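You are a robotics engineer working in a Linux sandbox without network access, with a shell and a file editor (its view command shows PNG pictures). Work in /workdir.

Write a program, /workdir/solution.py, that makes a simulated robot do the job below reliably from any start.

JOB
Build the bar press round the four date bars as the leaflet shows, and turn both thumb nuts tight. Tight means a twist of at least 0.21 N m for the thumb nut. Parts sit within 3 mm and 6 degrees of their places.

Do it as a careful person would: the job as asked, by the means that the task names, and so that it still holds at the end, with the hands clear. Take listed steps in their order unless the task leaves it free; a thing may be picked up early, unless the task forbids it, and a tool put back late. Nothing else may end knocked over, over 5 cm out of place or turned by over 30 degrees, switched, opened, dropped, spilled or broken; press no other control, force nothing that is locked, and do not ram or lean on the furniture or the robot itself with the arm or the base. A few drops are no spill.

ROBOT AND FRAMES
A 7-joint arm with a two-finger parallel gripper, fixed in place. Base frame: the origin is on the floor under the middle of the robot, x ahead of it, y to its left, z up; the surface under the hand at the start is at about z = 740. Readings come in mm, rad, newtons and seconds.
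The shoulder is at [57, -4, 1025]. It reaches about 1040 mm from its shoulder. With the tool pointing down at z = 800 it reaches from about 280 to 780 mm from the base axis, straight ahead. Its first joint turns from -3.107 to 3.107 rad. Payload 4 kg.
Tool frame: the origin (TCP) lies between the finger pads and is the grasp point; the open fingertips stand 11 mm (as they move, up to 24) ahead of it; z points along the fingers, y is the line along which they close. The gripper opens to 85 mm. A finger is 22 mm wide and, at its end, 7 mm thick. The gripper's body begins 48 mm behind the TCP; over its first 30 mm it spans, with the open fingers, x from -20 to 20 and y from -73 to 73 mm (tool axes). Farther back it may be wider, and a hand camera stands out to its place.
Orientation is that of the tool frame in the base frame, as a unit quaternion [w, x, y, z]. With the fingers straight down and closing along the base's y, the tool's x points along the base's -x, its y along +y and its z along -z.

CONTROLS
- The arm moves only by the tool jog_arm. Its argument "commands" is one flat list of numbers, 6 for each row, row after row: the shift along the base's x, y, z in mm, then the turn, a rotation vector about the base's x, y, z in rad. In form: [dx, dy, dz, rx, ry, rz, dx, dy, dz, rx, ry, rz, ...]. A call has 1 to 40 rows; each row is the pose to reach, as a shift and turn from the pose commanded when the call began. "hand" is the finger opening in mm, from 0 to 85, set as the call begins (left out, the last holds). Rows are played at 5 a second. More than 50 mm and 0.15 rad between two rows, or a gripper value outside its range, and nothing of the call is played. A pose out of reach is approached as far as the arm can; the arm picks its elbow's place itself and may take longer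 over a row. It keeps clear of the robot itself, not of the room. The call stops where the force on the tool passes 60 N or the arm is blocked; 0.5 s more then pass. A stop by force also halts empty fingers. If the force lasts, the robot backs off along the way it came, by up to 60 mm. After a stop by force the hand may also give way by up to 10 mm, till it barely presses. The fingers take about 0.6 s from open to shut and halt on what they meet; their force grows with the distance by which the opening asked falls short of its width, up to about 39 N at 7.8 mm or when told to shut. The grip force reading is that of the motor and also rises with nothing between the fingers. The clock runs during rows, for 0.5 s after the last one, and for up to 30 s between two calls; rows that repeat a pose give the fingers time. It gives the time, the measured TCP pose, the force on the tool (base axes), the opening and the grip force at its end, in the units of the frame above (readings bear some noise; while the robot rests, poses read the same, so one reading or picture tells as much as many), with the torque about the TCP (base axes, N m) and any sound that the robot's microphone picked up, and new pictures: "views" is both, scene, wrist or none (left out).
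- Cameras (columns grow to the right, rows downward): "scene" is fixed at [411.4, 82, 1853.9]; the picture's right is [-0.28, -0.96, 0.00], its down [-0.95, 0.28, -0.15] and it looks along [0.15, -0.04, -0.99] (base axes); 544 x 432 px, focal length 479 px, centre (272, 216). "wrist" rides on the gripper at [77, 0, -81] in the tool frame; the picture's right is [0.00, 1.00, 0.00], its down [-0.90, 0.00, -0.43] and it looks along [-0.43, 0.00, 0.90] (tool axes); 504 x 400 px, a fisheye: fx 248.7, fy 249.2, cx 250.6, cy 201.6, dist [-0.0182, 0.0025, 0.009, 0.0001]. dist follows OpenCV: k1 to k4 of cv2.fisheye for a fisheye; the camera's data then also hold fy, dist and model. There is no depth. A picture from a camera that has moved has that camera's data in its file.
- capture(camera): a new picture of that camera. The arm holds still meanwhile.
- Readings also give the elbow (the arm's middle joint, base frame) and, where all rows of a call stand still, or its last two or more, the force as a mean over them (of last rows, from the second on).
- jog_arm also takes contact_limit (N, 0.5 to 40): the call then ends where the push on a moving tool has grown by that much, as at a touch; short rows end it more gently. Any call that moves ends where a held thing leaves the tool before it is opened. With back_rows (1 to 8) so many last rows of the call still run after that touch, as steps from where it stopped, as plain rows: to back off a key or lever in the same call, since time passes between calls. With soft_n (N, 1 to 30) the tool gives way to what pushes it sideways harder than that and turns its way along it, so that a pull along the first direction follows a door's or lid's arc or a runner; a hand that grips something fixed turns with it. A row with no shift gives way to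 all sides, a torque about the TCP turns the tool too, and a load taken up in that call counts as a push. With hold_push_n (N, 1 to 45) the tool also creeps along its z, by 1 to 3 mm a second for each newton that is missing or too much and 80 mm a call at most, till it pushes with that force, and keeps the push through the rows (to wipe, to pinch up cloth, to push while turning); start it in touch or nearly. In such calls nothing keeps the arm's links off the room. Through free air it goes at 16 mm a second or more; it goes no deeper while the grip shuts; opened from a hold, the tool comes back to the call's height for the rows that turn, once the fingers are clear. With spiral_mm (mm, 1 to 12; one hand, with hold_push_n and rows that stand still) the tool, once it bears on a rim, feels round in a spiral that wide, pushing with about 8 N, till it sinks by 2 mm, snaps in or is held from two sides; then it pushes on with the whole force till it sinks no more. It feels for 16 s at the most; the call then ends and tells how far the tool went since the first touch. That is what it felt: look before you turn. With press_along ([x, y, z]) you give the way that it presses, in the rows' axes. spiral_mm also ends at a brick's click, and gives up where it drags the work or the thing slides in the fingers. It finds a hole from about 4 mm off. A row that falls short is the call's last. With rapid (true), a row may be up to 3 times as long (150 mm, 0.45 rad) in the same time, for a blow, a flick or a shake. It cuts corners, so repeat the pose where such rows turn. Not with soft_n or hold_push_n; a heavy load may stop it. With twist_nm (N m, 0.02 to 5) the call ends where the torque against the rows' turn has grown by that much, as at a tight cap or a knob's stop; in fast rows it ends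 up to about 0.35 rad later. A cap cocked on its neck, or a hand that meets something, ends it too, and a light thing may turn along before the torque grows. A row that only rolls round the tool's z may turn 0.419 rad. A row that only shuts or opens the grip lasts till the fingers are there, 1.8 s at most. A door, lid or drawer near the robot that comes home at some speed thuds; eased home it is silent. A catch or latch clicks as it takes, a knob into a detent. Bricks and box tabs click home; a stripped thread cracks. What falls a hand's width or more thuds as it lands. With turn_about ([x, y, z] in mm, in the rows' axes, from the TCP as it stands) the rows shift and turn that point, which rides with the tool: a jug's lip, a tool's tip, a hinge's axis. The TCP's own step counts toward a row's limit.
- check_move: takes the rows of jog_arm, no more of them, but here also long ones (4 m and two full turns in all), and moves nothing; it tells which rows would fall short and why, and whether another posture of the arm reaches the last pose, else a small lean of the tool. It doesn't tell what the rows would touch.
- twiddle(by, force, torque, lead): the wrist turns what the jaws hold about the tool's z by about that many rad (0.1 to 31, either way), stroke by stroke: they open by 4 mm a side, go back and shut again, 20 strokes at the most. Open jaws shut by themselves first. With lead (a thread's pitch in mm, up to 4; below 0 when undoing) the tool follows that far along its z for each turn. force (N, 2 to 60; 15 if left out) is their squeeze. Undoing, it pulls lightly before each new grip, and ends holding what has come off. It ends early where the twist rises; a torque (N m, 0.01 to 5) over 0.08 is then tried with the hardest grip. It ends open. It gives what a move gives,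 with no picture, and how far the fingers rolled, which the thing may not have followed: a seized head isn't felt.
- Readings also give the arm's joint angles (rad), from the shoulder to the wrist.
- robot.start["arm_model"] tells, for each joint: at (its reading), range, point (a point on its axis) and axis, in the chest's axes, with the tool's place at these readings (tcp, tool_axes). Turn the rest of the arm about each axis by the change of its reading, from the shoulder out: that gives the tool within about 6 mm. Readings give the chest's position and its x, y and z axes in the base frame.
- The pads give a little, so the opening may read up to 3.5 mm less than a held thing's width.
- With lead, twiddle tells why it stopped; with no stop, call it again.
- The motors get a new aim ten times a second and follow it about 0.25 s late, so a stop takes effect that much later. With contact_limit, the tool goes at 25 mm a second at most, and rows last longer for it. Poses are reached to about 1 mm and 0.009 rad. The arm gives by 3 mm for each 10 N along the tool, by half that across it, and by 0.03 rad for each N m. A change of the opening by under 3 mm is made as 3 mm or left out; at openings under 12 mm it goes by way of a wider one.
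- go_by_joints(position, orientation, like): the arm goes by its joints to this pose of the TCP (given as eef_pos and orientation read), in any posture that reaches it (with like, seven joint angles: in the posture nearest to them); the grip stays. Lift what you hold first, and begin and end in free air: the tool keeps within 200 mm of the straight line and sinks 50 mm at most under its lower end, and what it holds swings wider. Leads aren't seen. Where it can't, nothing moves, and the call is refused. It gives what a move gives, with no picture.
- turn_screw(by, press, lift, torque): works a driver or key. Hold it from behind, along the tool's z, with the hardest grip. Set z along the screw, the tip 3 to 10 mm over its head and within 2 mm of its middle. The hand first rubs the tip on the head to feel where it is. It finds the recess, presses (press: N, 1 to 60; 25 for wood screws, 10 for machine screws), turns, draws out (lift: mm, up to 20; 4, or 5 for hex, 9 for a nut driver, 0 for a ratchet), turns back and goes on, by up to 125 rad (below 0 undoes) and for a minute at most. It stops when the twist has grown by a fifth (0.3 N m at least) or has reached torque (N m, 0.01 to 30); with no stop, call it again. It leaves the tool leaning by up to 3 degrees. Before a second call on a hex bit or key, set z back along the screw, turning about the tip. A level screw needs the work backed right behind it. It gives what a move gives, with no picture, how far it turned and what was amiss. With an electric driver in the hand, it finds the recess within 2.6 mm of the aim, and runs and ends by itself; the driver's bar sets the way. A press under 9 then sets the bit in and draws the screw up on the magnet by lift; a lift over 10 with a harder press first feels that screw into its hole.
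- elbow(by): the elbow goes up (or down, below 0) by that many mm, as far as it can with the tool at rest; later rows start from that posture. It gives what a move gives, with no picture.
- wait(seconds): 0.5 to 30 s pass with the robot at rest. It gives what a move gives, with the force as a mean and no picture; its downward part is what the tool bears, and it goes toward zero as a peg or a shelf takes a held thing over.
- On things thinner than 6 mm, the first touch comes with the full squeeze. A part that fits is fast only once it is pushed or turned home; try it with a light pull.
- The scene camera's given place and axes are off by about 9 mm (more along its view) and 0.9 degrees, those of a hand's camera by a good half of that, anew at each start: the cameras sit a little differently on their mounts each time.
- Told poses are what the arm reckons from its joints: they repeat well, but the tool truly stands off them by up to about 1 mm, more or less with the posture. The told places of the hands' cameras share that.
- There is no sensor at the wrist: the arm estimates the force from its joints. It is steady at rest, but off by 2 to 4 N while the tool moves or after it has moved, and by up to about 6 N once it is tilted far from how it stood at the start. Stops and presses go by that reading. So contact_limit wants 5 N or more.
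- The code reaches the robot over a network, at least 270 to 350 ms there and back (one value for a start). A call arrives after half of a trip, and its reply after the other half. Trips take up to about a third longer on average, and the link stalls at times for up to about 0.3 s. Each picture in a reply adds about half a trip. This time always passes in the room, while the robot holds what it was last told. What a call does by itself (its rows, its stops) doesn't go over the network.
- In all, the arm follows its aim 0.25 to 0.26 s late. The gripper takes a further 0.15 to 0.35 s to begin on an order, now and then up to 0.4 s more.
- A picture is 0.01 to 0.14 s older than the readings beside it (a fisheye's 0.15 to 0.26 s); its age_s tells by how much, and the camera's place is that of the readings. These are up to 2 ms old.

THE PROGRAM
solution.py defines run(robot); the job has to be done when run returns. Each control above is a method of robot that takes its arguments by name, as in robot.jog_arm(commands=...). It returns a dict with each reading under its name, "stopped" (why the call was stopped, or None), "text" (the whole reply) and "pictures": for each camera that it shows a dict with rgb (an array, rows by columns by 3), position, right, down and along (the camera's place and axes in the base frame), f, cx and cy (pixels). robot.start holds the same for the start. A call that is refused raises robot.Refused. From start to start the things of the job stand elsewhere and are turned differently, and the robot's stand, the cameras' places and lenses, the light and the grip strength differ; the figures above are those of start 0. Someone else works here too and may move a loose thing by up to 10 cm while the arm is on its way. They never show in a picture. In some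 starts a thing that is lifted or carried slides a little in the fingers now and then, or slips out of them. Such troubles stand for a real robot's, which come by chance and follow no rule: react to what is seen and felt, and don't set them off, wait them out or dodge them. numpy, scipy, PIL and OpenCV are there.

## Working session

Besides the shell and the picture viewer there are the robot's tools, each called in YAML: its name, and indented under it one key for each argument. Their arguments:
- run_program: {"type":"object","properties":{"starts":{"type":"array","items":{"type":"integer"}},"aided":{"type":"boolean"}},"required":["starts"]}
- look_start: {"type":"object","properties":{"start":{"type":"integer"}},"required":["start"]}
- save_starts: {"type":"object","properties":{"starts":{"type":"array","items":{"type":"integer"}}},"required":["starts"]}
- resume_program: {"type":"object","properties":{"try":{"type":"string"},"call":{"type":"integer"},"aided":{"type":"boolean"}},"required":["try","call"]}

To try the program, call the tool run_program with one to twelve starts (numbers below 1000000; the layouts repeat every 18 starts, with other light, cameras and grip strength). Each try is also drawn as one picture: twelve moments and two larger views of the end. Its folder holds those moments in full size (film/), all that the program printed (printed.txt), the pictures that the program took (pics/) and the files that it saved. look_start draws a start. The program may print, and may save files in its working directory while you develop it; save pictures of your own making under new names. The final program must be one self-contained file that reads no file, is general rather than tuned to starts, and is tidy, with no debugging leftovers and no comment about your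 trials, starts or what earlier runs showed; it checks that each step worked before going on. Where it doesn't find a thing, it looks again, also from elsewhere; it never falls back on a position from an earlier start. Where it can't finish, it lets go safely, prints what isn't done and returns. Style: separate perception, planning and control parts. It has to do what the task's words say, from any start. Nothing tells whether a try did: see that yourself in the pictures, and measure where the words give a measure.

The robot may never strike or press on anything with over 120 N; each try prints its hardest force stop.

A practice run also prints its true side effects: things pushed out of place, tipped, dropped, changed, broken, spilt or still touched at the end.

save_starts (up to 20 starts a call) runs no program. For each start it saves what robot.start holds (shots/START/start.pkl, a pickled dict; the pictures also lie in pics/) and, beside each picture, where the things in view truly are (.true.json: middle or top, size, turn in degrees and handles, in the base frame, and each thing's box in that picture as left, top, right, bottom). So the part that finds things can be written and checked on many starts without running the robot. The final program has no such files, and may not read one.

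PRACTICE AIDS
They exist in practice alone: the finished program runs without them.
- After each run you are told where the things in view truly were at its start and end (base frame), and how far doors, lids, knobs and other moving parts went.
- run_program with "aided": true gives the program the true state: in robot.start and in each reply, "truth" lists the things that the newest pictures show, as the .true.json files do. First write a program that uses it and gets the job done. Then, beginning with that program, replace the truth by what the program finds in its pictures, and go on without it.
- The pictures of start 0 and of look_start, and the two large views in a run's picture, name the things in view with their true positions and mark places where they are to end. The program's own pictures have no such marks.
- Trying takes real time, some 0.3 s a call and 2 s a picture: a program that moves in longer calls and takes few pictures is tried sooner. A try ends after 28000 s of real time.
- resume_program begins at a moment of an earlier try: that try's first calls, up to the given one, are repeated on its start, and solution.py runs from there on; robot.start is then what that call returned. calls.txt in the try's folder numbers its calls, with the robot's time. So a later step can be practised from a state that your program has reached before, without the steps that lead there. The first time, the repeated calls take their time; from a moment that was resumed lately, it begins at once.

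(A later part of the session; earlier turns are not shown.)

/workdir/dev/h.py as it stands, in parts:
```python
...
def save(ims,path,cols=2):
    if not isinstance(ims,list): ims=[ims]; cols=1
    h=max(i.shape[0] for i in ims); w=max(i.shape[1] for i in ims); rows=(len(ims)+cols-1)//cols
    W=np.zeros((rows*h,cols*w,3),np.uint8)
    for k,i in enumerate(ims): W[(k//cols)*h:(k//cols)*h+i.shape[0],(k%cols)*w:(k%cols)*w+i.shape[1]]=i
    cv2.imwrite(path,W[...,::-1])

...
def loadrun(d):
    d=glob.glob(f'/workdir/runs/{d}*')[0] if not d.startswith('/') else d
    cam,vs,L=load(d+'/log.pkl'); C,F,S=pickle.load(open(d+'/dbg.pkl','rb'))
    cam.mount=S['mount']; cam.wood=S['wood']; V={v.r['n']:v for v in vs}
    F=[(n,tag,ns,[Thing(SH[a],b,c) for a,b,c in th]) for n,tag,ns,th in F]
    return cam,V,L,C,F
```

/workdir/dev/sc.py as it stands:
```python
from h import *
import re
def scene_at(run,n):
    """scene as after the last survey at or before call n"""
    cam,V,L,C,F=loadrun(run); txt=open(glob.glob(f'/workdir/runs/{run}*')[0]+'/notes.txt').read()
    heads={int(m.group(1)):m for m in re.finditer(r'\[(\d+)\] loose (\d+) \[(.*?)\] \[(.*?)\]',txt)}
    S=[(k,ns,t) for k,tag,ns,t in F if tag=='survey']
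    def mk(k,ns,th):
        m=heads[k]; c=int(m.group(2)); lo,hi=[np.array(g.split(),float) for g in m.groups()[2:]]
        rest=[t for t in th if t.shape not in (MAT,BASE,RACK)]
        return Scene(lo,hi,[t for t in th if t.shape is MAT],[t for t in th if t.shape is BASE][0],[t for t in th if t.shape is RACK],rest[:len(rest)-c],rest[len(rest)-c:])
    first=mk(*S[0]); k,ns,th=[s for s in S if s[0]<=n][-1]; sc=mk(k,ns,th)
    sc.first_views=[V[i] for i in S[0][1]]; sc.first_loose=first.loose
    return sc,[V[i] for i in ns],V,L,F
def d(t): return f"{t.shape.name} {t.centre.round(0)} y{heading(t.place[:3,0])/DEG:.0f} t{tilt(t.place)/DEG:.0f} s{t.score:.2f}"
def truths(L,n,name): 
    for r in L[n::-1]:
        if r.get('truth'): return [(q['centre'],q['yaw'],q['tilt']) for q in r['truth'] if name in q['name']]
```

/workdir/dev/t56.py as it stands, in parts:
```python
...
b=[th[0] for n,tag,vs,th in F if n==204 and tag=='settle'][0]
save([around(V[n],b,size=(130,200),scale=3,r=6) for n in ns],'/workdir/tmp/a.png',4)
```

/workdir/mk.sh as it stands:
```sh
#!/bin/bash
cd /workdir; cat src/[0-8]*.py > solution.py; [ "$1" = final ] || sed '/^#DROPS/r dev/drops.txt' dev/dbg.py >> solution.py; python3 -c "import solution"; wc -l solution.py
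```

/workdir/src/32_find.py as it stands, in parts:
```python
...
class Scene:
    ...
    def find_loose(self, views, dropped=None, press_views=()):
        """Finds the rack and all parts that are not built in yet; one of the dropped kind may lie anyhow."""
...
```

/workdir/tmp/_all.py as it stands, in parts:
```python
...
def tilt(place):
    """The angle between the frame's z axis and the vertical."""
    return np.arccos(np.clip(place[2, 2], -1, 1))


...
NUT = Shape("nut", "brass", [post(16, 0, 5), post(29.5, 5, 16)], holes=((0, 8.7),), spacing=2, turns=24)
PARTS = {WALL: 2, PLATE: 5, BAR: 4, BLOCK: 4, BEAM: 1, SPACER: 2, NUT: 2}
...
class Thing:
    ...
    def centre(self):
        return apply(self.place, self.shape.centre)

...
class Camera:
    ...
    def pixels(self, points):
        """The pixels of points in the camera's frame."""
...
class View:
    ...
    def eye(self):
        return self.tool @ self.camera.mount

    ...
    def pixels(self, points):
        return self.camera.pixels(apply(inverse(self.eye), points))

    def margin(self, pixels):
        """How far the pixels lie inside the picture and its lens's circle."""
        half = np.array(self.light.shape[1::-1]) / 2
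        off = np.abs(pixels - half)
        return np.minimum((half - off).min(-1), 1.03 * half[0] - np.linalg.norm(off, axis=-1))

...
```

```bash
cd /workdir/dev && cat > t71.py <<'E'
from sc import *
import sys
run=sys.argv[1]
cam,V,L,C,F=loadrun(run); ns=[k for k,tag,_,_ in F if tag=='survey']; del cam,V,L,C,F
for i,n in enumerate(ns):
    sc,vs,V,L,F=scene_at(run,n); old=list(sc.loose); sc.loose=[]
    if i==0: sc.first_views=[]; sc.first_loose=[]; sc.find_loose(vs)
    else:
        built=[t.shape for t in sc.built]; miss=[s for s,c in PARTS.items() for _ in range(c-built.count(s))]
        sc.find_loose(vs,miss[0] if miss else None,[V[n-1],V[n]])
    diff=lambda A,B:[d(t) for t in A if not any(u.shape is t.shape and np.linalg.norm(u.centre-t.centre)<5 and abs(tilt(u.place)-tilt(t.place))<0.3 for u in B)]
    print(run,n,len(old),len(sc.loose),'old',diff(old,sc.loose),'new',diff(sc.loose,old),flush=True)
    del V,L,F,vs,sc
E
(for r in 130 131 132 133 134 135 136 137 138 139 140 141; do timeout 900 python t71.py 026_start$r; done) > ../tmp/reg.txt 2>&1 &
sleep 570; cat ../tmp/reg.txt
```

```text
026_start130 17 20 20 old [] new []
026_start130 32 20 20 old [] new []
026_start131 16 20 20 old [] new []
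026_start131 52 19 19 old [] new []
026_start132 17 20 20 old [] new []
026_start133 16 20 20 old [] new []
026_start133 225 11 11 old [] new []
026_start133 275 11 11 old ['beam [504. 370. 741.] y89 t5 s0.63'] new ['beam [ 633. -220.  755.] y90 t0 s0.68']
026_start133 438 5 5 old ['beam [353. 255. 757.] y90 t119 s0.45'] new ['beam [ 633. -220.  754.] y-90 t0 s0.65']
026_start133 450 5 5 old ['beam [505. 370. 743.] y89 t14 s0.63'] new ['beam [ 633. -220.  755.] y90 t0 s0.68']
026_start133 462 5 5 old ['beam [350.  42. 756.] y91 t116 s0.50'] new ['beam [ 633. -220.  754.] y90 t0 s0.63']
026_start133 474 5 5 old ['beam [351.  45. 755.] y92 t118 s0.48'] new ['beam [ 633. -220.  754.] y90 t0 s0.63']
026_start133 486 5 5 old ['beam [505. 369. 742.] y89 t11 s0.66'] new ['beam [ 633. -220.  754.] y90 t0 s0.65']
026_start133 498 5 5 old [] new []
026_start133 532 4 4 old [] new []
026_start134 17 20 20 old [] new []
026_start135 16 20 20 old [] new []
026_start136 16 20 20 old ['plate [842. 225. 764.] y89 t22 s0.61'] new ['plate [658. 457. 764.] y180 t0 s0.57']
026_start136 148 14 14 old [] new []
026_start136 278 10 10 old [] new []
026_start136 323 9 9 old [] new []
026_start136 475 2 2 old [] new []
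026_start136 493 2 2 old [] new []
026_start136 512 2 2 old [] new []
026_start137 16 20 20 old [] new []
026_start137 215 11 11 old [] new []
026_start138 16 20 20 old [] new []
026_start138 126 15 15 old [] new []
```

```bash
cd /workdir/dev && sleep 200; tail -n +29 ../tmp/reg.txt; wait; cat > t72.py <<'E'
from h import *
ims=[]
for run in sorted(glob.glob(f'/workdir/runs/{sys.argv[1]}_*')):
    cam,V,L,C,F=loadrun(run)
    nuts=[th for n,tag,ns,th in F if tag=='press'][-1]; nuts=[t for t in nuts if t.shape is NUT]
    ks=sorted(V)[-6:]
    for t in nuts:
        v=max((V[k] for k in ks),key=lambda v:(v.margin(v.pixels(t.centre))>25)*np.linalg.norm((v.eye[:2,3]-t.centre[:2])))
        c=np.clip(v.pixels(t.centre).astype(int),(40,40),(464,360))
        im=cv2.resize(v.rgb[c[1]-40:c[1]+40,c[0]-40:c[0]+40],None,fx=2.6,fy=2.6,interpolation=cv2.INTER_CUBIC); cv2.putText(im,run[-3:],(3,15),0,.5,(255,255,255),1); ims.append(im)
    print(run[-3:],[ (r['stopped'] or '')[:60] for r,(n,k) in zip(L,C) if n=='twiddle'][-2:],[k['torque'] for n,k in C if n=='twiddle'][-1],sum(n=='twiddle' for n,k in C))
    del cam,V,L,C,F
save(ims,'/workdir/tmp/a.png',6)
E
python t72.py 026
```

```text
026_start138 178 13 13 old ['bar [632. 566. 750.] y7 t0 s0.68'] new ['bar [632. 564. 753.] y-174 t19 s0.77']
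026_start139 16 20 20 old [] new []
026_start139 50 19 19 old [] new []
026_start140 16 20 20 old [] new []
026_start140 325 6 6 old [] new []
026_start141 16 20 20 old [] new []
130 ['the twist at the wrist rose to the torque asked for', 'the twist at the wrist rose to the torque asked for'] 0.28 13
131 ['the twist at the wrist rose to the torque asked for', 'the twist at the wrist rose to the torque asked for'] 0.28 14
132 ['the twist at the wrist rose to the torque asked for', 'the twist at the wrist rose to the torque asked for'] 0.28 15
133 ['the twist at the wrist rose to the torque asked for', 'the twist at the wrist rose to the torque asked for'] 0.28 16
134 ['the twist at the wrist rose to the torque asked for', 'the twist at the wrist rose to the torque asked for'] 0.28 14
135 ['the twist at the wrist rose to the torque asked for', 'the twist at the wrist rose to the torque asked for'] 0.28 15
136 ['the twist at the wrist rose to the torque asked for', 'the twist at the wrist rose to the torque asked for'] 0.28 13
137 ['the twist at the wrist rose to the torque asked for', 'the twist at the wrist rose to the torque asked for'] 0.28 12
138 ['the twist at the wrist rose to the torque asked for', 'the twist at the wrist rose to the torque asked for'] 0.28 11
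139 ['the twist at the wrist rose to the torque asked for', 'the twist at the wrist rose to the torque asked for'] 0.28 13
140 ['the twist at the wrist rose to the torque asked for', 'the twist at the wrist rose to the torque asked for'] 0.28 17
141 ['the twist at the wrist rose to the torque asked for', 'the twist at the wrist rose to the torque asked for'] 0.23 22
```

View /workdir/tmp/a.png

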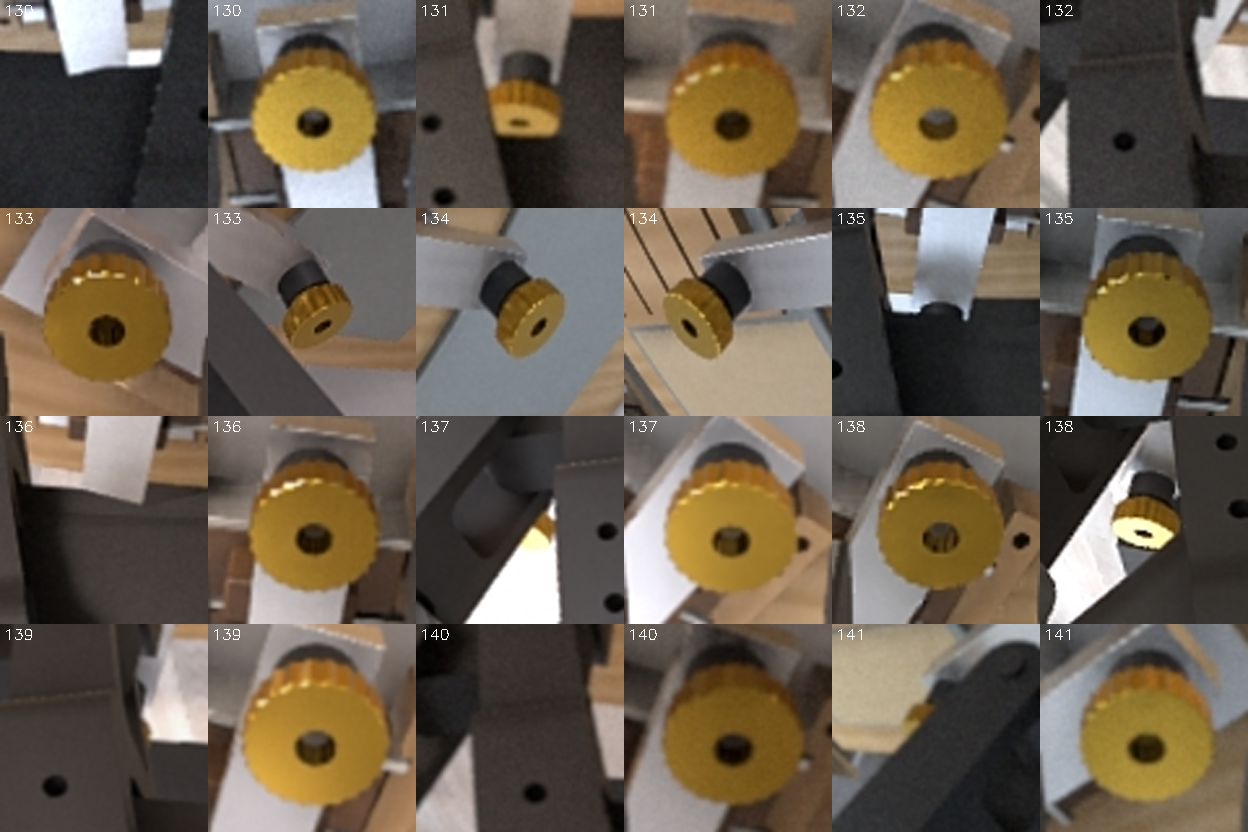

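```bash
cd /workdir/dev && sed -i 's/v=max((V\[k\] for k in ks),key=.*/v=min((V[k] for k in ks),key=lambda v:np.linalg.norm(v.pixels(t.centre)-(250,170)))/; /print(run/d' t72.py && python t72.py 026; cd ..; grep -E "twi" runs/026_start141/notes.txt | sed 's/  */ /g' | sed -E 's/->.*q7 [-0-9.]+//' | cut -c1-330 | tail -21
```

```text
 414 twi 1189s {'by': 15.4, 'lead': 1.2, 'torque': 0.3, 'force': 15}  15.429 TEXT mean force: [0.15, 0.26, 0.45] torque: [0.04, 0.24, 0.06] fingers rolled: 15.429 strokes: 6
 435 twi 1304s {'by': 31, 'lead': 1.2, 'torque': 0.3, 'force': 15}  15.882 TEXT mean force: [-0.16, 0.27, 0.09] torque: [0.03, 0.0, 0.08] fingers rolled: 15.882 strokes: 6
 436 twi 1376s {'by': 15.8, 'lead': 1.2, 'torque': 0.3, 'force': 15}  15.708 TEXT mean force: [0.41, -0.7, -0.34] torque: [0.13, 0.01, 0.01] fingers rolled: 15.708 strokes: 6
 444 twi 1404s {'by': 2.5, 'lead': 1.2, 'torque': 0.3, 'force': 60}  2.513 TEXT mean force: [0.23, 0.31, 1.57] torque: [-0.06, 0.07, 0.1] fingers rolled: 2.513 strokes: 2
 449 twi 1423s {'by': 2.5, 'lead': 1.2, 'torque': 0.3, 'force': 60}  2.513 TEXT mean force: [-0.01, 0.34, 0.61] torque: [0.11, -0.01, 0.09] fingers rolled: 2.513 strokes: 2
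 455 twi 1446s {'by': 2.5, 'lead': 1.2, 'torque': 0.3, 'force': 60}  2.513 TEXT mean force: [-0.33, 0.64, 0.19] torque: [0.04, -0.05, -0.01] fingers rolled: 2.513 strokes: 2
 460 twi 1466s {'by': 2.5, 'lead': 1.2, 'torque': 0.3, 'force': 60}  2.513 TEXT mean force: [0.16, 0.29, 0.39] torque: [-0.13, 0.13, 0.1] fingers rolled: 2.513 strokes: 2
 466 twi 1508s {'by': 2.5, 'lead': 1.2, 'torque': 0.3, 'force': 60}  the twist at the wrist rose to the torque asked for 1.885 TEXT mean force: [-0.22, 0.23, 1.02] torque: [0.09, -0.06, 0.03] fingers rolled: 1.885 strokes: 4 stopped: the twist at the wrist rose to the torque asked for
 471 twi 1536s {'by': 2.5, 'lead': 1.2, 'torque': 0.3, 'force': 60}  the twist at the wrist rose to the torque asked for 1.047 TEXT mean force: [0.31, 0.24, 1.14] torque: [0.11, 0.11, -0.07] fingers rolled: 1.047 strokes: 2 stopped: the twist at the wrist rose to the torque asked for
 476 twi 1558s {'by': 2.5, 'lead': 1.2, 'torque': 0.3, 'force': 60}  the twist at the wrist rose to the torque asked for 0.017 TEXT mean force: [-0.47, -0.14, 0.59] torque: [-0.04, -0.04, 0.09] fingers rolled: 0.017 strokes: 2 stopped: the twist at the wrist rose to the torque asked for
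 481 twi 1587s {'by': 2.5, 'lead': 1.2, 'torque': 0.3, 'force': 60}  2.513 TEXT mean force: [-0.2, 0.31, 1.13] torque: [0.12, -0.02, 0.06] fingers rolled: 2.513 strokes: 3
 486 twi 1609s {'by': 2.5, 'lead': 1.2, 'torque': 0.3, 'force': 60}  2.513 TEXT mean force: [1.21, -0.17, 0.06] torque: [-0.01, 0.16, 0.05] fingers rolled: 2.513 strokes: 2
 491 twi 1640s {'by': 2.5, 'lead': 1.2, 'torque': 0.3, 'force': 60}  2.513 TEXT mean force: [0.95, 0.27, 1.77] torque: [0.05, 0.24, 0.07] fingers rolled: 2.513 strokes: 3
 496 twi 1663s {'by': 2.5, 'lead': 1.2, 'torque': 0.3, 'force': 60}  2.513 TEXT mean force: [-0.06, -0.14, 1.04] torque: [0.06, 0.03, -0.03] fingers rolled: 2.513 strokes: 2
 501 twi 1686s {'by': 2.5, 'lead': 1.2, 'torque': 0.3, 'force': 60}  2.513 TEXT mean force: [0.2, -0.6, 0.81] torque: [0.21, 0.11, 0.0] fingers rolled: 2.513 strokes: 2
 507 twi 1718s {'by': 2.5, 'lead': 1.2, 'torque': 0.3, 'force': 60}  2.513 TEXT mean force: [1.01, -0.08, 1.63] torque: [0.12, 0.05, 0.01] fingers rolled: 2.513 strokes: 4
 512 twi 1750s {'by': 2.5, 'lead': 1.2, 'torque': 0.3, 'force': 60}  2.513 TEXT mean force: [-0.65, 0.13, 0.75] torque: [0.09, 0.02, -0.01] fingers rolled: 2.513 strokes: 3
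 518 twi 1776s {'by': 2.5, 'lead': 1.2, 'torque': 0.2, 'force': 60}  the twist at the wrist rose to the torque asked for 0.0 TEXT mean force: [0.2, 0.04, 0.15] torque: [0.13, 0.05, 0.07] fingers rolled: 0.0 strokes: 2 stopped: the twist at the wrist rose to the torque asked for
 523 twi 1798s {'by': 2.5, 'lead': 1.2, 'torque': 0.2, 'force': 60}  the twist at the wrist rose to the torque asked for 0.0 TEXT mean force: [0.43, -0.68, 0.53] torque: [0.19, 0.08, 0.05] fingers rolled: 0.0 strokes: 2 stopped: the twist at the wrist rose to the torque asked for
 528 twi 1820s {'by': 2.5, 'lead': 1.2, 'torque': 0.2, 'force': 60}  the twist at the wrist rose to the torque asked for 0.017 TEXT mean force: [-0.18, 0.17, 0.39] torque: [0.06, 0.06, 0.14] fingers rolled: 0.017 strokes: 2 stopped: the twist at the wrist rose to the torque asked for
 533 twi 1841s {'by': 2.5, 'lead': 1.2, 'torque': 0.2, 'force': 60}  the twist at the wrist rose to the torque asked for 0.0 TEXT mean force: [0.31, 0.84, 0.29] torque: [0.16, 0.18, 0.04] fingers rolled: 0.0 strokes: 2 stopped: the twist at the wrist rose to the torque asked for
```

View /workdir/tmp/a.png

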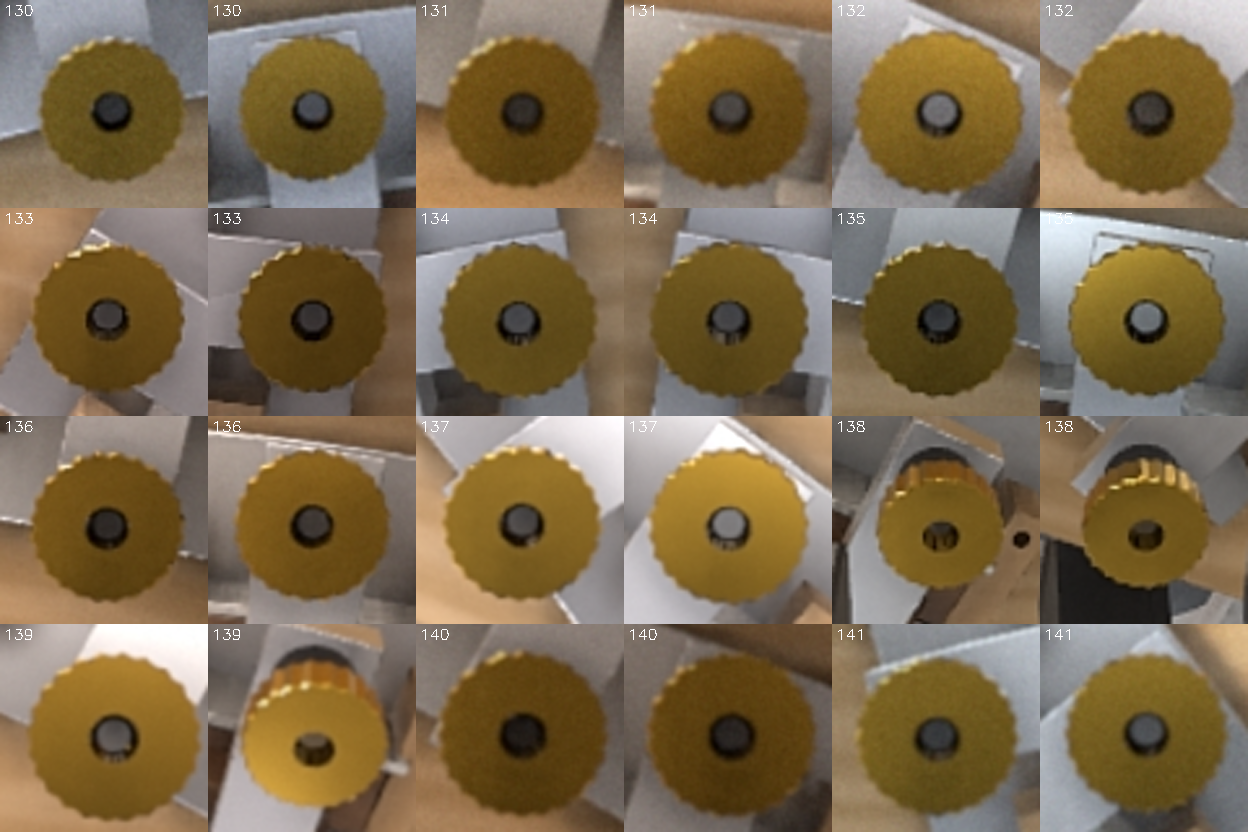

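```bash
cd /workdir && ./mk.sh && rm -f runs/025_*/log.pkl; df -h . | tail -1
```

```text
2225 solution.py
/dev/vda        252G   19G   63G  23% /
```

run_program:
  starts: [142,143,144,145,146,147,148,149,150,151,152,153]
  aided: false

```text
start 142: the program ran to its end; ended at 1621 s after 478 calls; force stops 0; side effects: none; picture: runs/027_start142/film.png
truly, at the start (base frame, mm): press base middle [597.0, 8.0, 791.0], turned -124.0 degrees; grooved wall middle [737.0, 325.0, 762.0], turned -89.0 degrees; grooved wall middle [784.0, 326.0, 762.0], turned 91.0 degrees; parting plate middle [652.0, 411.0, 764.0], turned -89.0 degrees; parting plate middle [653.0, 367.0, 764.0], turned -89.0 degrees; parting plate middle [654.0, 323.0, 764.0], turned -89.0 degrees; parting plate middle [655.0, 279.0, 764.0], turned -89.0 degrees; parting plate middle [656.0, 235.0, 764.0], turned -89.0 degrees; date bar middle [533.0, 419.0, 758.0], turned 34.0 degrees; pressing block middle [539.0, -193.0, 765.0], turned -90.0 degrees; date bar middle [540.0, 349.0, 758.0], turned -89.0 degrees; pressing block middle [539.0, -251.0, 765.0], turned -90.0 degrees; date bar middle [542.0, 293.0, 758.0], turned -89.0 degrees; pressing block middle [539.0, -309.0, 765.0], turned -90.0 degrees; date bar middle [543.0, 237.0, 758.0], turned -89.0 degrees; pressing block middle [517.0, -400.0, 765.0], turned 144.0 degrees
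truly, at the end (base frame, mm): press base middle [597.0, 8.0, 791.0], turned -124.0 degrees; grooved wall middle [557.0, 35.0, 765.0], turned -124.0 degrees; grooved wall middle [637.0, -19.0, 765.0], turned 56.0 degrees; parting plate middle [637.0, 66.0, 767.0], turned -124.0 degrees; parting plate middle [558.0, -50.0, 767.0], turned -124.0 degrees; parting plate middle [617.0, 37.0, 767.0], turned -124.0 degrees; parting plate middle [597.0, 8.0, 767.0], turned -124.0 degrees; parting plate middle [577.0, -20.0, 767.0], turned -124.0 degrees; pressing block middle [568.0, -35.0, 788.0], turned -124.0 degrees; pressing block middle [588.0, -6.0, 788.0], turned -124.0 degrees; pressing block middle [607.0, 21.0, 788.0], turned -123.0 degrees; pressing block middle [627.0, 51.0, 788.0], turned -124.0 degrees; press bridge middle [596.0, 9.0, 812.0], turned 56.0 degrees; spacer collar middle [537.0, -81.0, 826.0], turned -83.0 degrees; spacer collar middle [658.0, 98.0, 825.0], turned -33.0 degrees; thumb nut middle [658.0, 97.0, 839.0], turned 104.0 degrees
The press is built and both nuts are tight.
calls 479 pics 188 robot s 1621.2 real 1962 cpu 66

start 143: the program ran to its end; ended at 1600 s after 481 calls; force stops 0; side effects: none; picture: runs/027_start143/film.png
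truly, at the start (base frame, mm): press base middle [585.0, 67.0, 791.0], turned 46.0 degrees; grooved wall middle [691.0, 370.0, 762.0], turned -90.0 degrees; grooved wall middle [738.0, 370.0, 762.0], turned 90.0 degrees; parting plate middle [608.0, 458.0, 764.0], turned -90.0 degrees; parting plate middle [608.0, 414.0, 764.0], turned -90.0 degrees; parting plate middle [608.0, 370.0, 764.0], turned -90.0 degrees; parting plate middle [608.0, 326.0, 764.0], turned -90.0 degrees; parting plate middle [608.0, 282.0, 764.0], turned -90.0 degrees; date bar middle [495.0, 454.0, 758.0], turned -90.0 degrees; pressing block middle [498.0, -133.0, 765.0], turned -90.0 degrees; date bar middle [546.0, 509.0, 755.0], turned 75.0 degrees; pressing block middle [498.0, -191.0, 765.0], turned -90.0 degrees; date bar middle [489.0, 371.0, 758.0], turned -24.0 degrees; pressing block middle [498.0, -249.0, 765.0], turned -90.0 degrees; date bar middle [495.0, 286.0, 758.0], turned -90.0 degrees; pressing block middle [497.0, -342.0, 765.0], turned 159.0 degrees
truly, at the end (base frame, mm): press base middle [585.0, 67.0, 791.0], turned 46.0 degrees; grooved wall middle [550.0, 101.0, 765.0], turned -134.0 degrees; grooved wall middle [620.0, 34.0, 765.0], turned 46.0 degrees; parting plate middle [634.0, 117.0, 767.0], turned -134.0 degrees; parting plate middle [537.0, 16.0, 767.0], turned -134.0 degrees; parting plate middle [610.0, 92.0, 767.0], turned -134.0 degrees; parting plate middle [585.0, 66.0, 767.0], turned -134.0 degrees; parting plate middle [561.0, 42.0, 767.0], turned -134.0 degrees; pressing block middle [574.0, 55.0, 788.0], turned -134.0 degrees; pressing block middle [550.0, 29.0, 788.0], turned -134.0 degrees; pressing block middle [596.0, 79.0, 788.0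], turned -134.0 degrees; pressing block middle [622.0, 105.0, 788.0], turned -133.0 degrees; press bridge middle [586.0, 68.0, 812.0], turned 46.0 degrees; spacer collar middle [660.0, 145.0, 825.0], turned -162.0 degrees; thumb nut middle [660.0, 145.0, 840.0], turned -169.0 degrees; bar board middle [598.0, 371.0, 749.0], turned -90.0 degrees
the wall was moved; looking again
The press is built and both nuts are tight.
calls 482 pics 197 robot s 1599.6 real 1930 cpu 108

start 144: the program ran to its end; ended at 1586 s after 476 calls; force stops 0; side effects: none; picture: runs/027_start144/film.png
truly, at the start (base frame, mm): press base middle [671.0, 44.0, 791.0], turned 167.0 degrees; grooved wall middle [741.0, 320.0, 762.0], turned -90.0 degrees; grooved wall middle [788.0, 320.0, 762.0], turned 90.0 degrees; parting plate middle [658.0, 408.0, 764.0], turned -90.0 degrees; parting plate middle [658.0, 364.0, 764.0], turned -90.0 degrees; parting plate middle [658.0, 320.0, 764.0], turned -90.0 degrees; parting plate middle [658.0, 276.0, 764.0], turned -90.0 degrees; parting plate middle [658.0, 232.0, 764.0], turned -90.0 degrees; date bar middle [548.0, 443.0, 758.0], turned -55.0 degrees; pressing block middle [537.0, -181.0, 765.0], turned -86.0 degrees; date bar middle [545.0, 348.0, 758.0], turned -90.0 degrees; pressing block middle [541.0, -239.0, 765.0], turned -86.0 degrees; date bar middle [545.0, 292.0, 758.0], turned -90.0 degrees; pressing block middle [491.0, -286.0, 765.0], turned -87.0 degrees; date bar middle [545.0, 236.0, 758.0], turned -90.0 degrees; pressing block middle [578.0, -401.0, 763.0], turned 109.0 degrees
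truly, at the end (base frame, mm): press base middle [655.0, 46.0, 791.0], turned 168.0 degrees; grooved wall middle [665.0, 93.0, 765.0], turned 168.0 degrees; grooved wall middle [646.0, -1.0, 765.0], turned -12.0 degrees; parting plate middle [724.0, 31.0, 767.0], turned -11.0 degrees; parting plate middle [587.0, 60.0, 767.0], turned -11.0 degrees; parting plate middle [690.0, 39.0, 767.0], turned -11.0 degrees; parting plate middle [656.0, 46.0, 767.0], turned -11.0 degrees; parting plate middle [621.0, 53.0, 767.0], turned -12.0 degrees; pressing block middle [673.0, 43.0, 788.0], turned -12.0 degrees; pressing block middle [707.0, 35.0, 788.0], turned -12.0 degrees; pressing block middle [604.0, 58.0, 788.0], turned -12.0 degrees; pressing block middle [639.0, 50.0, 788.0], turned 169.0 degrees; press bridge middle [655.0, 46.0, 812.0], turned -12.0 degrees; spacer collar middle [550.0, 68.0, 825.0], turned -55.0 degrees; spacer collar middle [760.0, 23.0, 826.0], turned 18.0 degrees; thumb nut middle [761.0, 24.0, 840.0], turned 56.0 degrees
The press is built and both nuts are tight.
calls 477 pics 185 robot s 1586.3 real 1860 cpu 66

start 145: the program ran to its end; ended at 2538 s after 727 calls; force stops 0; side effects: none; picture: runs/027_start145/film.png
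truly, at the start (base frame, mm): press base middle [672.0, 34.0, 791.0], turned -22.0 degrees; grooved wall middle [741.0, 370.0, 762.0], turned -90.0 degrees; grooved wall middle [788.0, 370.0, 762.0], turned 90.0 degrees; parting plate middle [658.0, 458.0, 764.0], turned -90.0 degrees; parting plate middle [658.0, 414.0, 764.0], turned -90.0 degrees; parting plate middle [658.0, 370.0, 764.0], turned -90.0 degrees; parting plate middle [658.0, 326.0, 764.0], turned -90.0 degrees; parting plate middle [658.0, 282.0, 764.0], turned -90.0 degrees; date bar middle [531.0, 518.0, 755.0], turned 122.0 degrees; pressing block middle [548.0, -133.0, 765.0], turned -90.0 degrees; date bar middle [545.0, 398.0, 758.0], turned -90.0 degrees; pressing block middle [548.0, -191.0, 765.0], turned -90.0 degrees; date bar middle [562.0, 308.0, 758.0], turned 156.0 degrees; pressing block middle [548.0, -249.0, 765.0], turned -90.0 degrees; date bar middle [706.0, 505.0, 755.0], turned -81.0 degrees; pressing block middle [510.0, -331.0, 765.0], turned 52.0 degrees
truly, at the end (base frame, mm): press base middle [553.0, 28.0, 794.0], turned -46.0 degrees; grooved wall middle [587.0, 61.0, 767.0], turned 134.0 degrees; grooved wall middle [518.0, -6.0, 769.0], turned -46.0 degrees; parting plate middle [601.0, -23.0, 771.0], turned 134.0 degrees; parting plate middle [505.0, 79.0, 769.0], turned -46.0 degrees; parting plate middle [577.0, 3.0, 771.0], turned -46.0 degrees; parting plate middle [553.0, 28.0, 770.0], turned -46.0 degrees; parting plate middle [528.0, 53.0, 769.0], turned -46.0 degrees; pressing block middle [517.0, 66.0, 790.0], turned -46.0 degrees; pressing block middle [564.0, 16.0, 791.0], turned -46.0 degrees; pressing block middle [540.0, 41.0, 791.0], turned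 -46.0 degrees; pressing block middle [588.0, -9.0, 792.0], turned 133.0 degrees; press bridge middle [552.0, 28.0, 816.0], turned -46.0 degrees; spacer collar middle [477.0, 107.0, 825.0], turned -160.0 degrees; spacer collar middle [627.0, -50.0, 835.0], turned 109.0 degrees; thumb nut middle [478.0, 107.0, 840.0], turned 12.0 degrees
the plate isn't held as it should be (opening 0.0 mm); looking again
the plate isn't held as it should be (opening 0.0 mm); looking again
the nut doesn't go onto the stud; looking again
the nut isn't held as it should be (opening 0.0 mm); looking again
the press was moved; looking again
the arm didn't get there; looking again
the nut isn't where it was; looking again
the nut isn't held as it should be (opening 0.0 mm); looking again
Not finished: a nut is tight before it is home. The nuts aren't known to be tight. Not built in: nothing.
calls 728 pics 310 robot s 2537.4 real 3394 cpu 350

start 146: the program ran to its end; ended at 1864 s after 564 calls; force stops 0; side effects: none; picture: runs/027_start146/film.png
truly, at the start (base frame, mm): press base middle [468.0, 94.0, 791.0], turned -150.0 degrees; grooved wall middle [591.0, 370.0, 762.0], turned -90.0 degrees; grooved wall middle [638.0, 370.0, 762.0], turned 90.0 degrees; parting plate middle [508.0, 458.0, 764.0], turned -90.0 degrees; parting plate middle [508.0, 414.0, 764.0], turned -90.0 degrees; parting plate middle [508.0, 370.0, 764.0], turned -90.0 degrees; parting plate middle [508.0, 326.0, 764.0], turned -90.0 degrees; parting plate middle [508.0, 282.0, 764.0], turned -90.0 degrees; date bar middle [410.0, 422.0, 758.0], turned -89.0 degrees; pressing block middle [398.0, -133.0, 765.0], turned -90.0 degrees; date bar middle [471.0, 520.0, 750.0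], turned 103.0 degrees; pressing block middle [398.0, -191.0, 765.0], turned -90.0 degrees; date bar middle [395.0, 342.0, 758.0], turned -90.0 degrees; pressing block middle [420.0, -246.0, 765.0], turned 89.0 degrees; date bar middle [395.0, 286.0, 758.0], turned -90.0 degrees; pressing block middle [385.0, -340.0, 765.0], turned -177.0 degrees
truly, at the end (base frame, mm): press base middle [468.0, 94.0, 791.0], turned -150.0 degrees; grooved wall middle [445.0, 136.0, 765.0], turned -150.0 degrees; grooved wall middle [492.0, 52.0, 765.0], turned 30.0 degrees; parting plate middle [407.0, 60.0, 767.0], turned -150.0 degrees; parting plate middle [500.0, 111.0, 767.0], turned -150.0 degrees; parting plate middle [438.0, 76.0, 767.0], turned -150.0 degrees; parting plate middle [469.0, 94.0, 767.0], turned -150.0 degrees; parting plate middle [530.0, 128.0, 767.0], turned -150.0 degrees; pressing block middle [422.0, 68.0, 788.0], turned -150.0 degrees; pressing block middle [453.0, 85.0, 788.0], turned -150.0 degrees; pressing block middle [483.0, 102.0, 788.0], turned 30.0 degrees; pressing block middle [515.0, 120.0, 788.0], turned -150.0 degrees; press bridge middle [469.0, 94.0, 812.0], turned 30.0 degrees; spacer collar middle [561.0, 147.0, 825.0], turned -37.0 degrees; spacer collar middle [374.0, 41.0, 825.0], turned 15.0 degrees; thumb nut middle [374.0, 40.0, 840.0], turned -11.0 degrees
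the plate isn't held as it should be (opening 0.0 mm); looking again
the plate doesn't show in the hand; looking again
The press is built and both nuts are tight.
calls 565 pics 234 robot s 1863.4 real 2249 cpu 134

start 147: the program ran to its end; ended at 1654 s after 484 calls; force stops 0; side effects: none; picture: runs/027_start147/film.png
truly, at the start (base frame, mm): press base middle [471.0, 87.0, 791.0], turned -54.0 degrees; grooved wall middle [598.0, 350.0, 762.0], turned -94.0 degrees; grooved wall middle [638.0, 370.0, 762.0], turned 90.0 degrees; parting plate middle [508.0, 458.0, 764.0], turned -90.0 degrees; parting plate middle [508.0, 414.0, 764.0], turned -90.0 degrees; parting plate middle [508.0, 370.0, 764.0], turned -90.0 degrees; parting plate middle [508.0, 326.0, 764.0], turned -90.0 degrees; parting plate middle [508.0, 282.0, 764.0], turned -90.0 degrees; date bar middle [406.0, 436.0, 758.0], turned 97.0 degrees; pressing block middle [394.0, -164.0, 765.0], turned -86.0 degrees; date bar middle [437.0, 517.0, 750.0], turned 89.0 degrees; pressing block middle [361.0, -230.0, 765.0], turned 108.0 degrees; date bar middle [395.0, 342.0, 758.0], turned -90.0 degrees; pressing block middle [402.0, -280.0, 765.0], turned -86.0 degrees; date bar middle [395.0, 286.0, 758.0], turned -90.0 degrees; pressing block middle [406.0, -338.0, 765.0], turned -86.0 degrees
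truly, at the end (base frame, mm): press base middle [471.0, 87.0, 791.0], turned -54.0 degrees; grooved wall middle [510.0, 115.0, 765.0], turned 126.0 degrees; grooved wall middle [432.0, 59.0, 765.0], turned -54.0 degrees; parting plate middle [512.0, 30.0, 767.0], turned -54.0 degrees; parting plate middle [431.0, 144.0, 767.0], turned -55.0 degrees; parting plate middle [492.0, 58.0, 767.0], turned -54.0 degrees; parting plate middle [471.0, 87.0, 767.0], turned -55.0 degrees; parting plate middle [451.0, 116.0, 767.0], turned -54.0 degrees; pressing block middle [440.0, 130.0, 788.0], turned -55.0 degrees; pressing block middle [460.0, 102.0, 788.0], turned 126.0 degrees; pressing block middle [481.0, 74.0, 788.0], turned -54.0 degrees; date bar middle [462.0, 101.0, 761.0], turned -53.0 degrees; pressing block middle [502.0, 45.0, 788.0], turned -54.0 degrees; press bridge middle [471.0, 88.0, 812.0], turned -54.0 degrees; spacer collar middle [534.0, 0.0, 826.0], turned -71.0 degrees; spacer collar middle [408.0, 175.0, 825.0], turned -34.0 degrees
The press is built and both nuts are tight.
calls 485 pics 190 robot s 1653.7 real 2080 cpu 66

start 148: the program ran to its end; ended at 1941 s after 553 calls; force stops 0; side effects: none; picture: runs/027_start148/film.png
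truly, at the start (base frame, mm): press base middle [530.0, 0.0, 791.0], turned 10.0 degrees; grooved wall middle [641.0, 320.0, 762.0], turned -90.0 degrees; grooved wall middle [688.0, 320.0, 762.0], turned 90.0 degrees; parting plate middle [558.0, 408.0, 764.0], turned -90.0 degrees; parting plate middle [558.0, 364.0, 764.0], turned -90.0 degrees; parting plate middle [558.0, 320.0, 764.0], turned -90.0 degrees; parting plate middle [558.0, 276.0, 764.0], turned -90.0 degrees; parting plate middle [558.0, 232.0, 764.0], turned -90.0 degrees; date bar middle [456.0, 420.0, 758.0], turned -31.0 degrees; pressing block middle [448.0, -183.0, 765.0], turned -90.0 degrees; date bar middle [445.0, 348.0, 758.0], turned -90.0 degrees; pressing block middle [448.0, -241.0, 765.0], turned -90.0 degrees; date bar middle [445.0, 292.0, 758.0], turned -90.0 degrees; pressing block middle [448.0, -299.0, 765.0], turned -90.0 degrees; date bar middle [445.0, 236.0, 758.0], turned -90.0 degrees; pressing block middle [448.0, -357.0, 765.0], turned -90.0 degrees
truly, at the end (base frame, mm): press base middle [530.0, 0.0, 791.0], turned 10.0 degrees; grooved wall middle [522.0, 48.0, 765.0], turned -170.0 degrees; grooved wall middle [538.0, -47.0, 765.0], turned 10.0 degrees; parting plate middle [600.0, 12.0, 767.0], turned -170.0 degrees; parting plate middle [461.0, -11.0, 767.0], turned -170.0 degrees; parting plate middle [565.0, 7.0, 767.0], turned -170.0 degrees; parting plate middle [531.0, 0.0, 767.0], turned -170.0 degrees; parting plate middle [496.0, -6.0, 767.0], turned -170.0 degrees; pressing block middle [479.0, -9.0, 788.0], turned -170.0 degrees; pressing block middle [583.0, 9.0, 788.0], turned -170.0 degrees; pressing block middle [549.0, 3.0, 788.0],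 turned -171.0 degrees; pressing block middle [514.0, -3.0, 788.0], turned -171.0 degrees; press bridge middle [531.0, 1.0, 812.0], turned 10.0 degrees; spacer collar middle [637.0, 20.0, 825.0], turned 176.0 degrees; thumb nut middle [636.0, 19.0, 840.0], turned -164.0 degrees; thumb nut middle [424.0, -19.0, 840.0], turned -56.0 degrees
The press is built and both nuts are tight.
calls 554 pics 214 robot s 1940.5 real 2459 cpu 73

start 149: the program ran to its end; ended at 1641 s after 483 calls; force stops 0; side effects: none; picture: runs/027_start149/film.png
truly, at the start (base frame, mm): press base middle [574.0, 21.0, 791.0], turned 172.0 degrees; grooved wall middle [691.0, 320.0, 762.0], turned -90.0 degrees; grooved wall middle [735.0, 280.0, 762.0], turned -92.0 degrees; parting plate middle [608.0, 408.0, 764.0], turned -90.0 degrees; parting plate middle [608.0, 364.0, 764.0], turned -90.0 degrees; parting plate middle [608.0, 320.0, 764.0], turned -90.0 degrees; parting plate middle [608.0, 276.0, 764.0], turned -90.0 degrees; parting plate middle [608.0, 232.0, 764.0], turned -90.0 degrees; date bar middle [495.0, 404.0, 758.0], turned -90.0 degrees; pressing block middle [503.0, -187.0, 765.0], turned -91.0 degrees; date bar middle [495.0, 348.0, 758.0], turned -90.0 degrees; pressing block middle [484.0, -248.0, 765.0], turned 70.0 degrees; date bar middle [475.0, 302.0, 758.0], turned 87.0 degrees; pressing block middle [501.0, -303.0, 765.0], turned -91.0 degrees; date bar middle [495.0, 236.0, 758.0], turned -90.0 degrees; pressing block middle [538.0, -380.0, 765.0], turned -34.0 degrees
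truly, at the end (base frame, mm): press base middle [574.0, 21.0, 791.0], turned 172.0 degrees; grooved wall middle [581.0, 69.0, 765.0], turned 172.0 degrees; grooved wall middle [567.0, -27.0, 765.0], turned -8.0 degrees; parting plate middle [644.0, 11.0, 767.0], turned -8.0 degrees; parting plate middle [504.0, 31.0, 767.0], turned -8.0 degrees; parting plate middle [609.0, 15.0, 767.0], turned -8.0 degrees; parting plate middle [574.0, 21.0, 767.0], turned -8.0 degrees; parting plate middle [539.0, 25.0, 767.0], turned -8.0 degrees; pressing block middle [521.0, 29.0, 788.0], turned -8.0 degrees; pressing block middle [556.0, 23.0, 788.0], turned 172.0 degrees; pressing block middle [590.0, 19.0, 788.0], turned -8.0 degrees; pressing block middle [625.0, 14.0, 788.0], turned 172.0 degrees; press bridge middle [573.0, 20.0, 812.0], turned -8.0 degrees; spacer collar middle [680.0, 5.0, 826.0], turned -111.0 degrees; spacer collar middle [466.0, 36.0, 825.0], turned -66.0 degrees; thumb nut middle [467.0, 36.0, 840.0], turned 65.0 degrees
the bar was moved; looking again
The press is built and both nuts are tight.
calls 484 pics 196 robot s 1640.8 real 1953 cpu 93

start 150: the program ran to its end; ended at 2072 s after 567 calls; force stops 0; side effects: none; picture: runs/027_start150/film.png
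truly, at the start (base frame, mm): press base middle [523.0, 38.0, 791.0], turned 154.0 degrees; grooved wall middle [641.0, 320.0, 762.0], turned -90.0 degrees; grooved wall middle [688.0, 320.0, 762.0], turned 90.0 degrees; parting plate middle [558.0, 408.0, 764.0], turned -90.0 degrees; parting plate middle [558.0, 364.0, 764.0], turned -90.0 degrees; parting plate middle [558.0, 320.0, 764.0], turned -90.0 degrees; parting plate middle [558.0, 276.0, 764.0], turned -90.0 degrees; parting plate middle [558.0, 232.0, 764.0], turned -90.0 degrees; date bar middle [506.0, 463.0, 750.0], turned -89.0 degrees; pressing block middle [439.0, -187.0, 765.0], turned -85.0 degrees; date bar middle [463.0, 384.0, 758.0], turned -25.0 degrees; pressing block middle [541.0, -242.0, 765.0], turned -4.0 degrees; date bar middle [445.0, 292.0, 758.0], turned -90.0 degrees; pressing block middle [402.0, -294.0, 765.0], turned -82.0 degrees; date bar middle [445.0, 236.0, 758.0], turned -90.0 degrees; pressing block middle [449.0, -409.0, 763.0], turned -66.0 degrees
truly, at the end (base frame, mm): press base middle [523.0, 38.0, 791.0], turned 154.0 degrees; grooved wall middle [544.0, 81.0, 765.0], turned 154.0 degrees; grooved wall middle [503.0, -6.0, 765.0], turned -26.0 degrees; parting plate middle [587.0, 7.0, 767.0], turned -25.0 degrees; parting plate middle [460.0, 68.0, 767.0], turned -25.0 degrees; parting plate middle [555.0, 22.0, 767.0], turned -25.0 degrees; parting plate middle [523.0, 38.0, 767.0], turned -25.0 degrees; parting plate middle [492.0, 53.0, 767.0], turned -25.0 degrees; pressing block middle [475.0, 61.0, 788.0], turned -25.0 degrees; pressing block middle [539.0, 31.0, 788.0], turned 155.0 degrees; pressing block middle [507.0, 46.0, 788.0], turned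 -25.0 degrees; pressing block middle [572.0, 16.0, 788.0], turned -25.0 degrees; press bridge middle [524.0, 38.0, 812.0], turned -26.0 degrees; spacer collar middle [426.0, 84.0, 825.0], turned -50.0 degrees; spacer collar middle [620.0, -8.0, 825.0], turned 48.0 degrees; thumb nut middle [621.0, -9.0, 840.0], turned 6.0 degrees
Not finished: the fingers slip on the nuts before the twist asked for is felt. The nuts aren't known to be tight. Not built in: nothing.
calls 568 pics 224 robot s 2071.7 real 2654 cpu 74

start 151: the program ran to its end; ended at 1597 s after 489 calls; force stops 0; side effects: none; picture: runs/027_start151/film.png
truly, at the start (base frame, mm): press base middle [509.0, 77.0, 791.0], turned -101.0 degrees; grooved wall middle [637.0, 367.0, 762.0], turned -91.0 degrees; grooved wall middle [684.0, 367.0, 762.0], turned 89.0 degrees; parting plate middle [555.0, 456.0, 764.0], turned -91.0 degrees; parting plate middle [555.0, 412.0, 764.0], turned -91.0 degrees; parting plate middle [554.0, 368.0, 764.0], turned -91.0 degrees; parting plate middle [554.0, 324.0, 764.0], turned -91.0 degrees; parting plate middle [553.0, 280.0, 764.0], turned -91.0 degrees; date bar middle [502.0, 508.0, 754.0], turned 89.0 degrees; pressing block middle [389.0, -142.0, 764.0], turned 85.0 degrees; date bar middle [627.0, 501.0, 756.0], turned 76.0 degrees; pressing block middle [453.0, -235.0, 765.0], turned 168.0 degrees; date bar middle [441.0, 342.0, 758.0], turned -91.0 degrees; pressing block middle [389.0, -332.0, 764.0], turned 111.0 degrees; date bar middle [440.0, 286.0, 758.0], turned -91.0 degrees; pressing block middle [483.0, -330.0, 765.0], turned -42.0 degrees
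truly, at the end (base frame, mm): press base middle [508.0, 77.0, 791.0], turned -101.0 degrees; grooved wall middle [461.0, 86.0, 765.0], turned -101.0 degrees; grooved wall middle [556.0, 68.0, 765.0], turned 79.0 degrees; parting plate middle [522.0, 146.0, 767.0], turned -101.0 degrees; parting plate middle [495.0, 8.0, 767.0], turned -101.0 degrees; parting plate middle [516.0, 111.0, 767.0], turned -101.0 degrees; parting plate middle [509.0, 77.0, 767.0], turned -101.0 degrees; parting plate middle [502.0, 42.0, 767.0], turned -101.0 degrees; pressing block middle [505.0, 59.0, 788.0], turned 80.0 degrees; pressing block middle [500.0, 25.0, 788.0], turned -101.0 degrees; pressing block middle [512.0, 95.0, 788.0], turned 79.0 degrees; pressing block middle [519.0, 130.0, 788.0], turned -101.0 degrees; press bridge middle [508.0, 78.0, 812.0], turned 79.0 degrees; spacer collar middle [529.0, 183.0, 826.0], turned -57.0 degrees; spacer collar middle [489.0, -29.0, 825.0], turned -85.0 degrees; thumb nut middle [528.0, 183.0, 840.0], turned 105.0 degrees
The press is built and both nuts are tight.
calls 490 pics 190 robot s 1596.4 real 1906 cpu 68

start 152: the program ran to its end; ended at 1707 s after 516 calls; force stops 0; side effects: none; picture: runs/027_start152/film.png
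truly, at the start (base frame, mm): press base middle [659.0, -11.0, 791.0], turned -91.0 degrees; grooved wall middle [747.0, 236.0, 762.0], turned 91.0 degrees; grooved wall middle [788.0, 270.0, 762.0], turned 90.0 degrees; parting plate middle [658.0, 358.0, 764.0], turned -90.0 degrees; parting plate middle [658.0, 314.0, 764.0], turned -90.0 degrees; parting plate middle [658.0, 270.0, 764.0], turned -90.0 degrees; parting plate middle [658.0, 226.0, 764.0], turned -90.0 degrees; parting plate middle [658.0, 182.0, 764.0], turned -90.0 degrees; date bar middle [547.0, 410.0, 756.0], turned 127.0 degrees; pressing block middle [556.0, -244.0, 765.0], turned -93.0 degrees; date bar middle [545.0, 298.0, 758.0], turned -90.0 degrees; pressing block middle [553.0, -302.0, 765.0], turned -93.0 degrees; date bar middle [545.0, 242.0, 758.0], turned -90.0 degrees; pressing block middle [606.0, -358.0, 765.0], turned 97.0 degrees; date bar middle [545.0, 186.0, 758.0], turned -90.0 degrees; pressing block middle [505.0, -437.0, 765.0], turned -24.0 degrees
truly, at the end (base frame, mm): press base middle [659.0, -11.0, 791.0], turned -91.0 degrees; grooved wall middle [611.0, -10.0, 765.0], turned -91.0 degrees; grooved wall middle [707.0, -12.0, 765.0], turned 89.0 degrees; parting plate middle [659.0, -81.0, 767.0], turned -91.0 degrees; parting plate middle [660.0, 60.0, 767.0], turned -91.0 degrees; parting plate middle [659.0, -46.0, 767.0], turned -91.0 degrees; parting plate middle [660.0, 25.0, 767.0], turned -91.0 degrees; parting plate middle [660.0, -10.0, 767.0], turned -91.0 degrees; pressing block middle [660.0, -27.0, 788.0], turned -91.0 degrees; pressing block middle [660.0, 8.0, 788.0], turned -91.0 degrees; pressing block middle [659.0, -63.0, 788.0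], turned 89.0 degrees; pressing block middle [660.0, 42.0, 788.0], turned 89.0 degrees; press bridge middle [659.0, -10.0, 812.0], turned -91.0 degrees; spacer collar middle [661.0, 97.0, 826.0], turned -166.0 degrees; spacer collar middle [658.0, -119.0, 825.0], turned -12.0 degrees; thumb nut middle [657.0, -119.0, 839.0], turned 41.0 degrees
the wall was moved; looking again
The press is built and both nuts are tight.
calls 517 pics 204 robot s 1706.5 real 2024 cpu 120

start 153: the program ran to its end; ended at 1828 s after 534 calls; force stops 0; side effects: none; picture: runs/027_start153/film.png
truly, at the start (base frame, mm): press base middle [636.0, 20.0, 791.0], turned -10.0 degrees; grooved wall middle [691.0, 320.0, 762.0], turned -90.0 degrees; grooved wall middle [732.0, 289.0, 762.0], turned -89.0 degrees; parting plate middle [608.0, 408.0, 764.0], turned -90.0 degrees; parting plate middle [608.0, 364.0, 764.0], turned -90.0 degrees; parting plate middle [608.0, 320.0, 764.0], turned -90.0 degrees; parting plate middle [608.0, 276.0, 764.0], turned -90.0 degrees; parting plate middle [608.0, 232.0, 764.0], turned -90.0 degrees; date bar middle [511.0, 420.0, 758.0], turned 53.0 degrees; pressing block middle [684.0, -183.0, 765.0], turned 94.0 degrees; date bar middle [495.0, 348.0, 758.0], turned -90.0 degrees; pressing block middle [498.0, -241.0, 765.0], turned -90.0 degrees; date bar middle [495.0, 292.0, 758.0], turned -90.0 degrees; pressing block middle [498.0, -299.0, 765.0], turned -90.0 degrees; date bar middle [495.0, 236.0, 758.0], turned -90.0 degrees; pressing block middle [474.0, -394.0, 765.0], turned 175.0 degrees
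truly, at the end (base frame, mm): press base middle [636.0, 20.0, 791.0], turned -9.0 degrees; grooved wall middle [644.0, 68.0, 765.0], turned 171.0 degrees; grooved wall middle [629.0, -28.0, 765.0], turned -9.0 degrees; parting plate middle [705.0, 9.0, 767.0], turned -9.0 degrees; parting plate middle [568.0, 32.0, 767.0], turned -9.0 degrees; parting plate middle [671.0, 14.0, 767.0], turned -9.0 degrees; parting plate middle [637.0, 20.0, 767.0], turned -9.0 degrees; parting plate middle [602.0, 26.0, 767.0], turned -9.0 degrees; pressing block middle [620.0, 24.0, 788.0], turned 171.0 degrees; pressing block middle [585.0, 28.0, 788.0], turned 171.0 degrees; pressing block middle [653.0, 18.0, 788.0], turned -9.0 degrees; pressing block middle [688.0, 12.0, 788.0], turned -9.0 degrees; press bridge middle [636.0, 20.0, 812.0], turned -9.0 degrees; spacer collar middle [529.0, 37.0, 826.0], turned -94.0 degrees; spacer collar middle [743.0, 3.0, 824.0], turned -51.0 degrees; thumb nut middle [530.0, 38.0, 840.0], turned 120.0 degrees
the wall was moved; looking again
the block isn't held as it should be (opening 0.0 mm); looking again
The press is built and both nuts are tight.
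calls 535 pics 218 robot s 1827.9 real 2159 cpu 149
```

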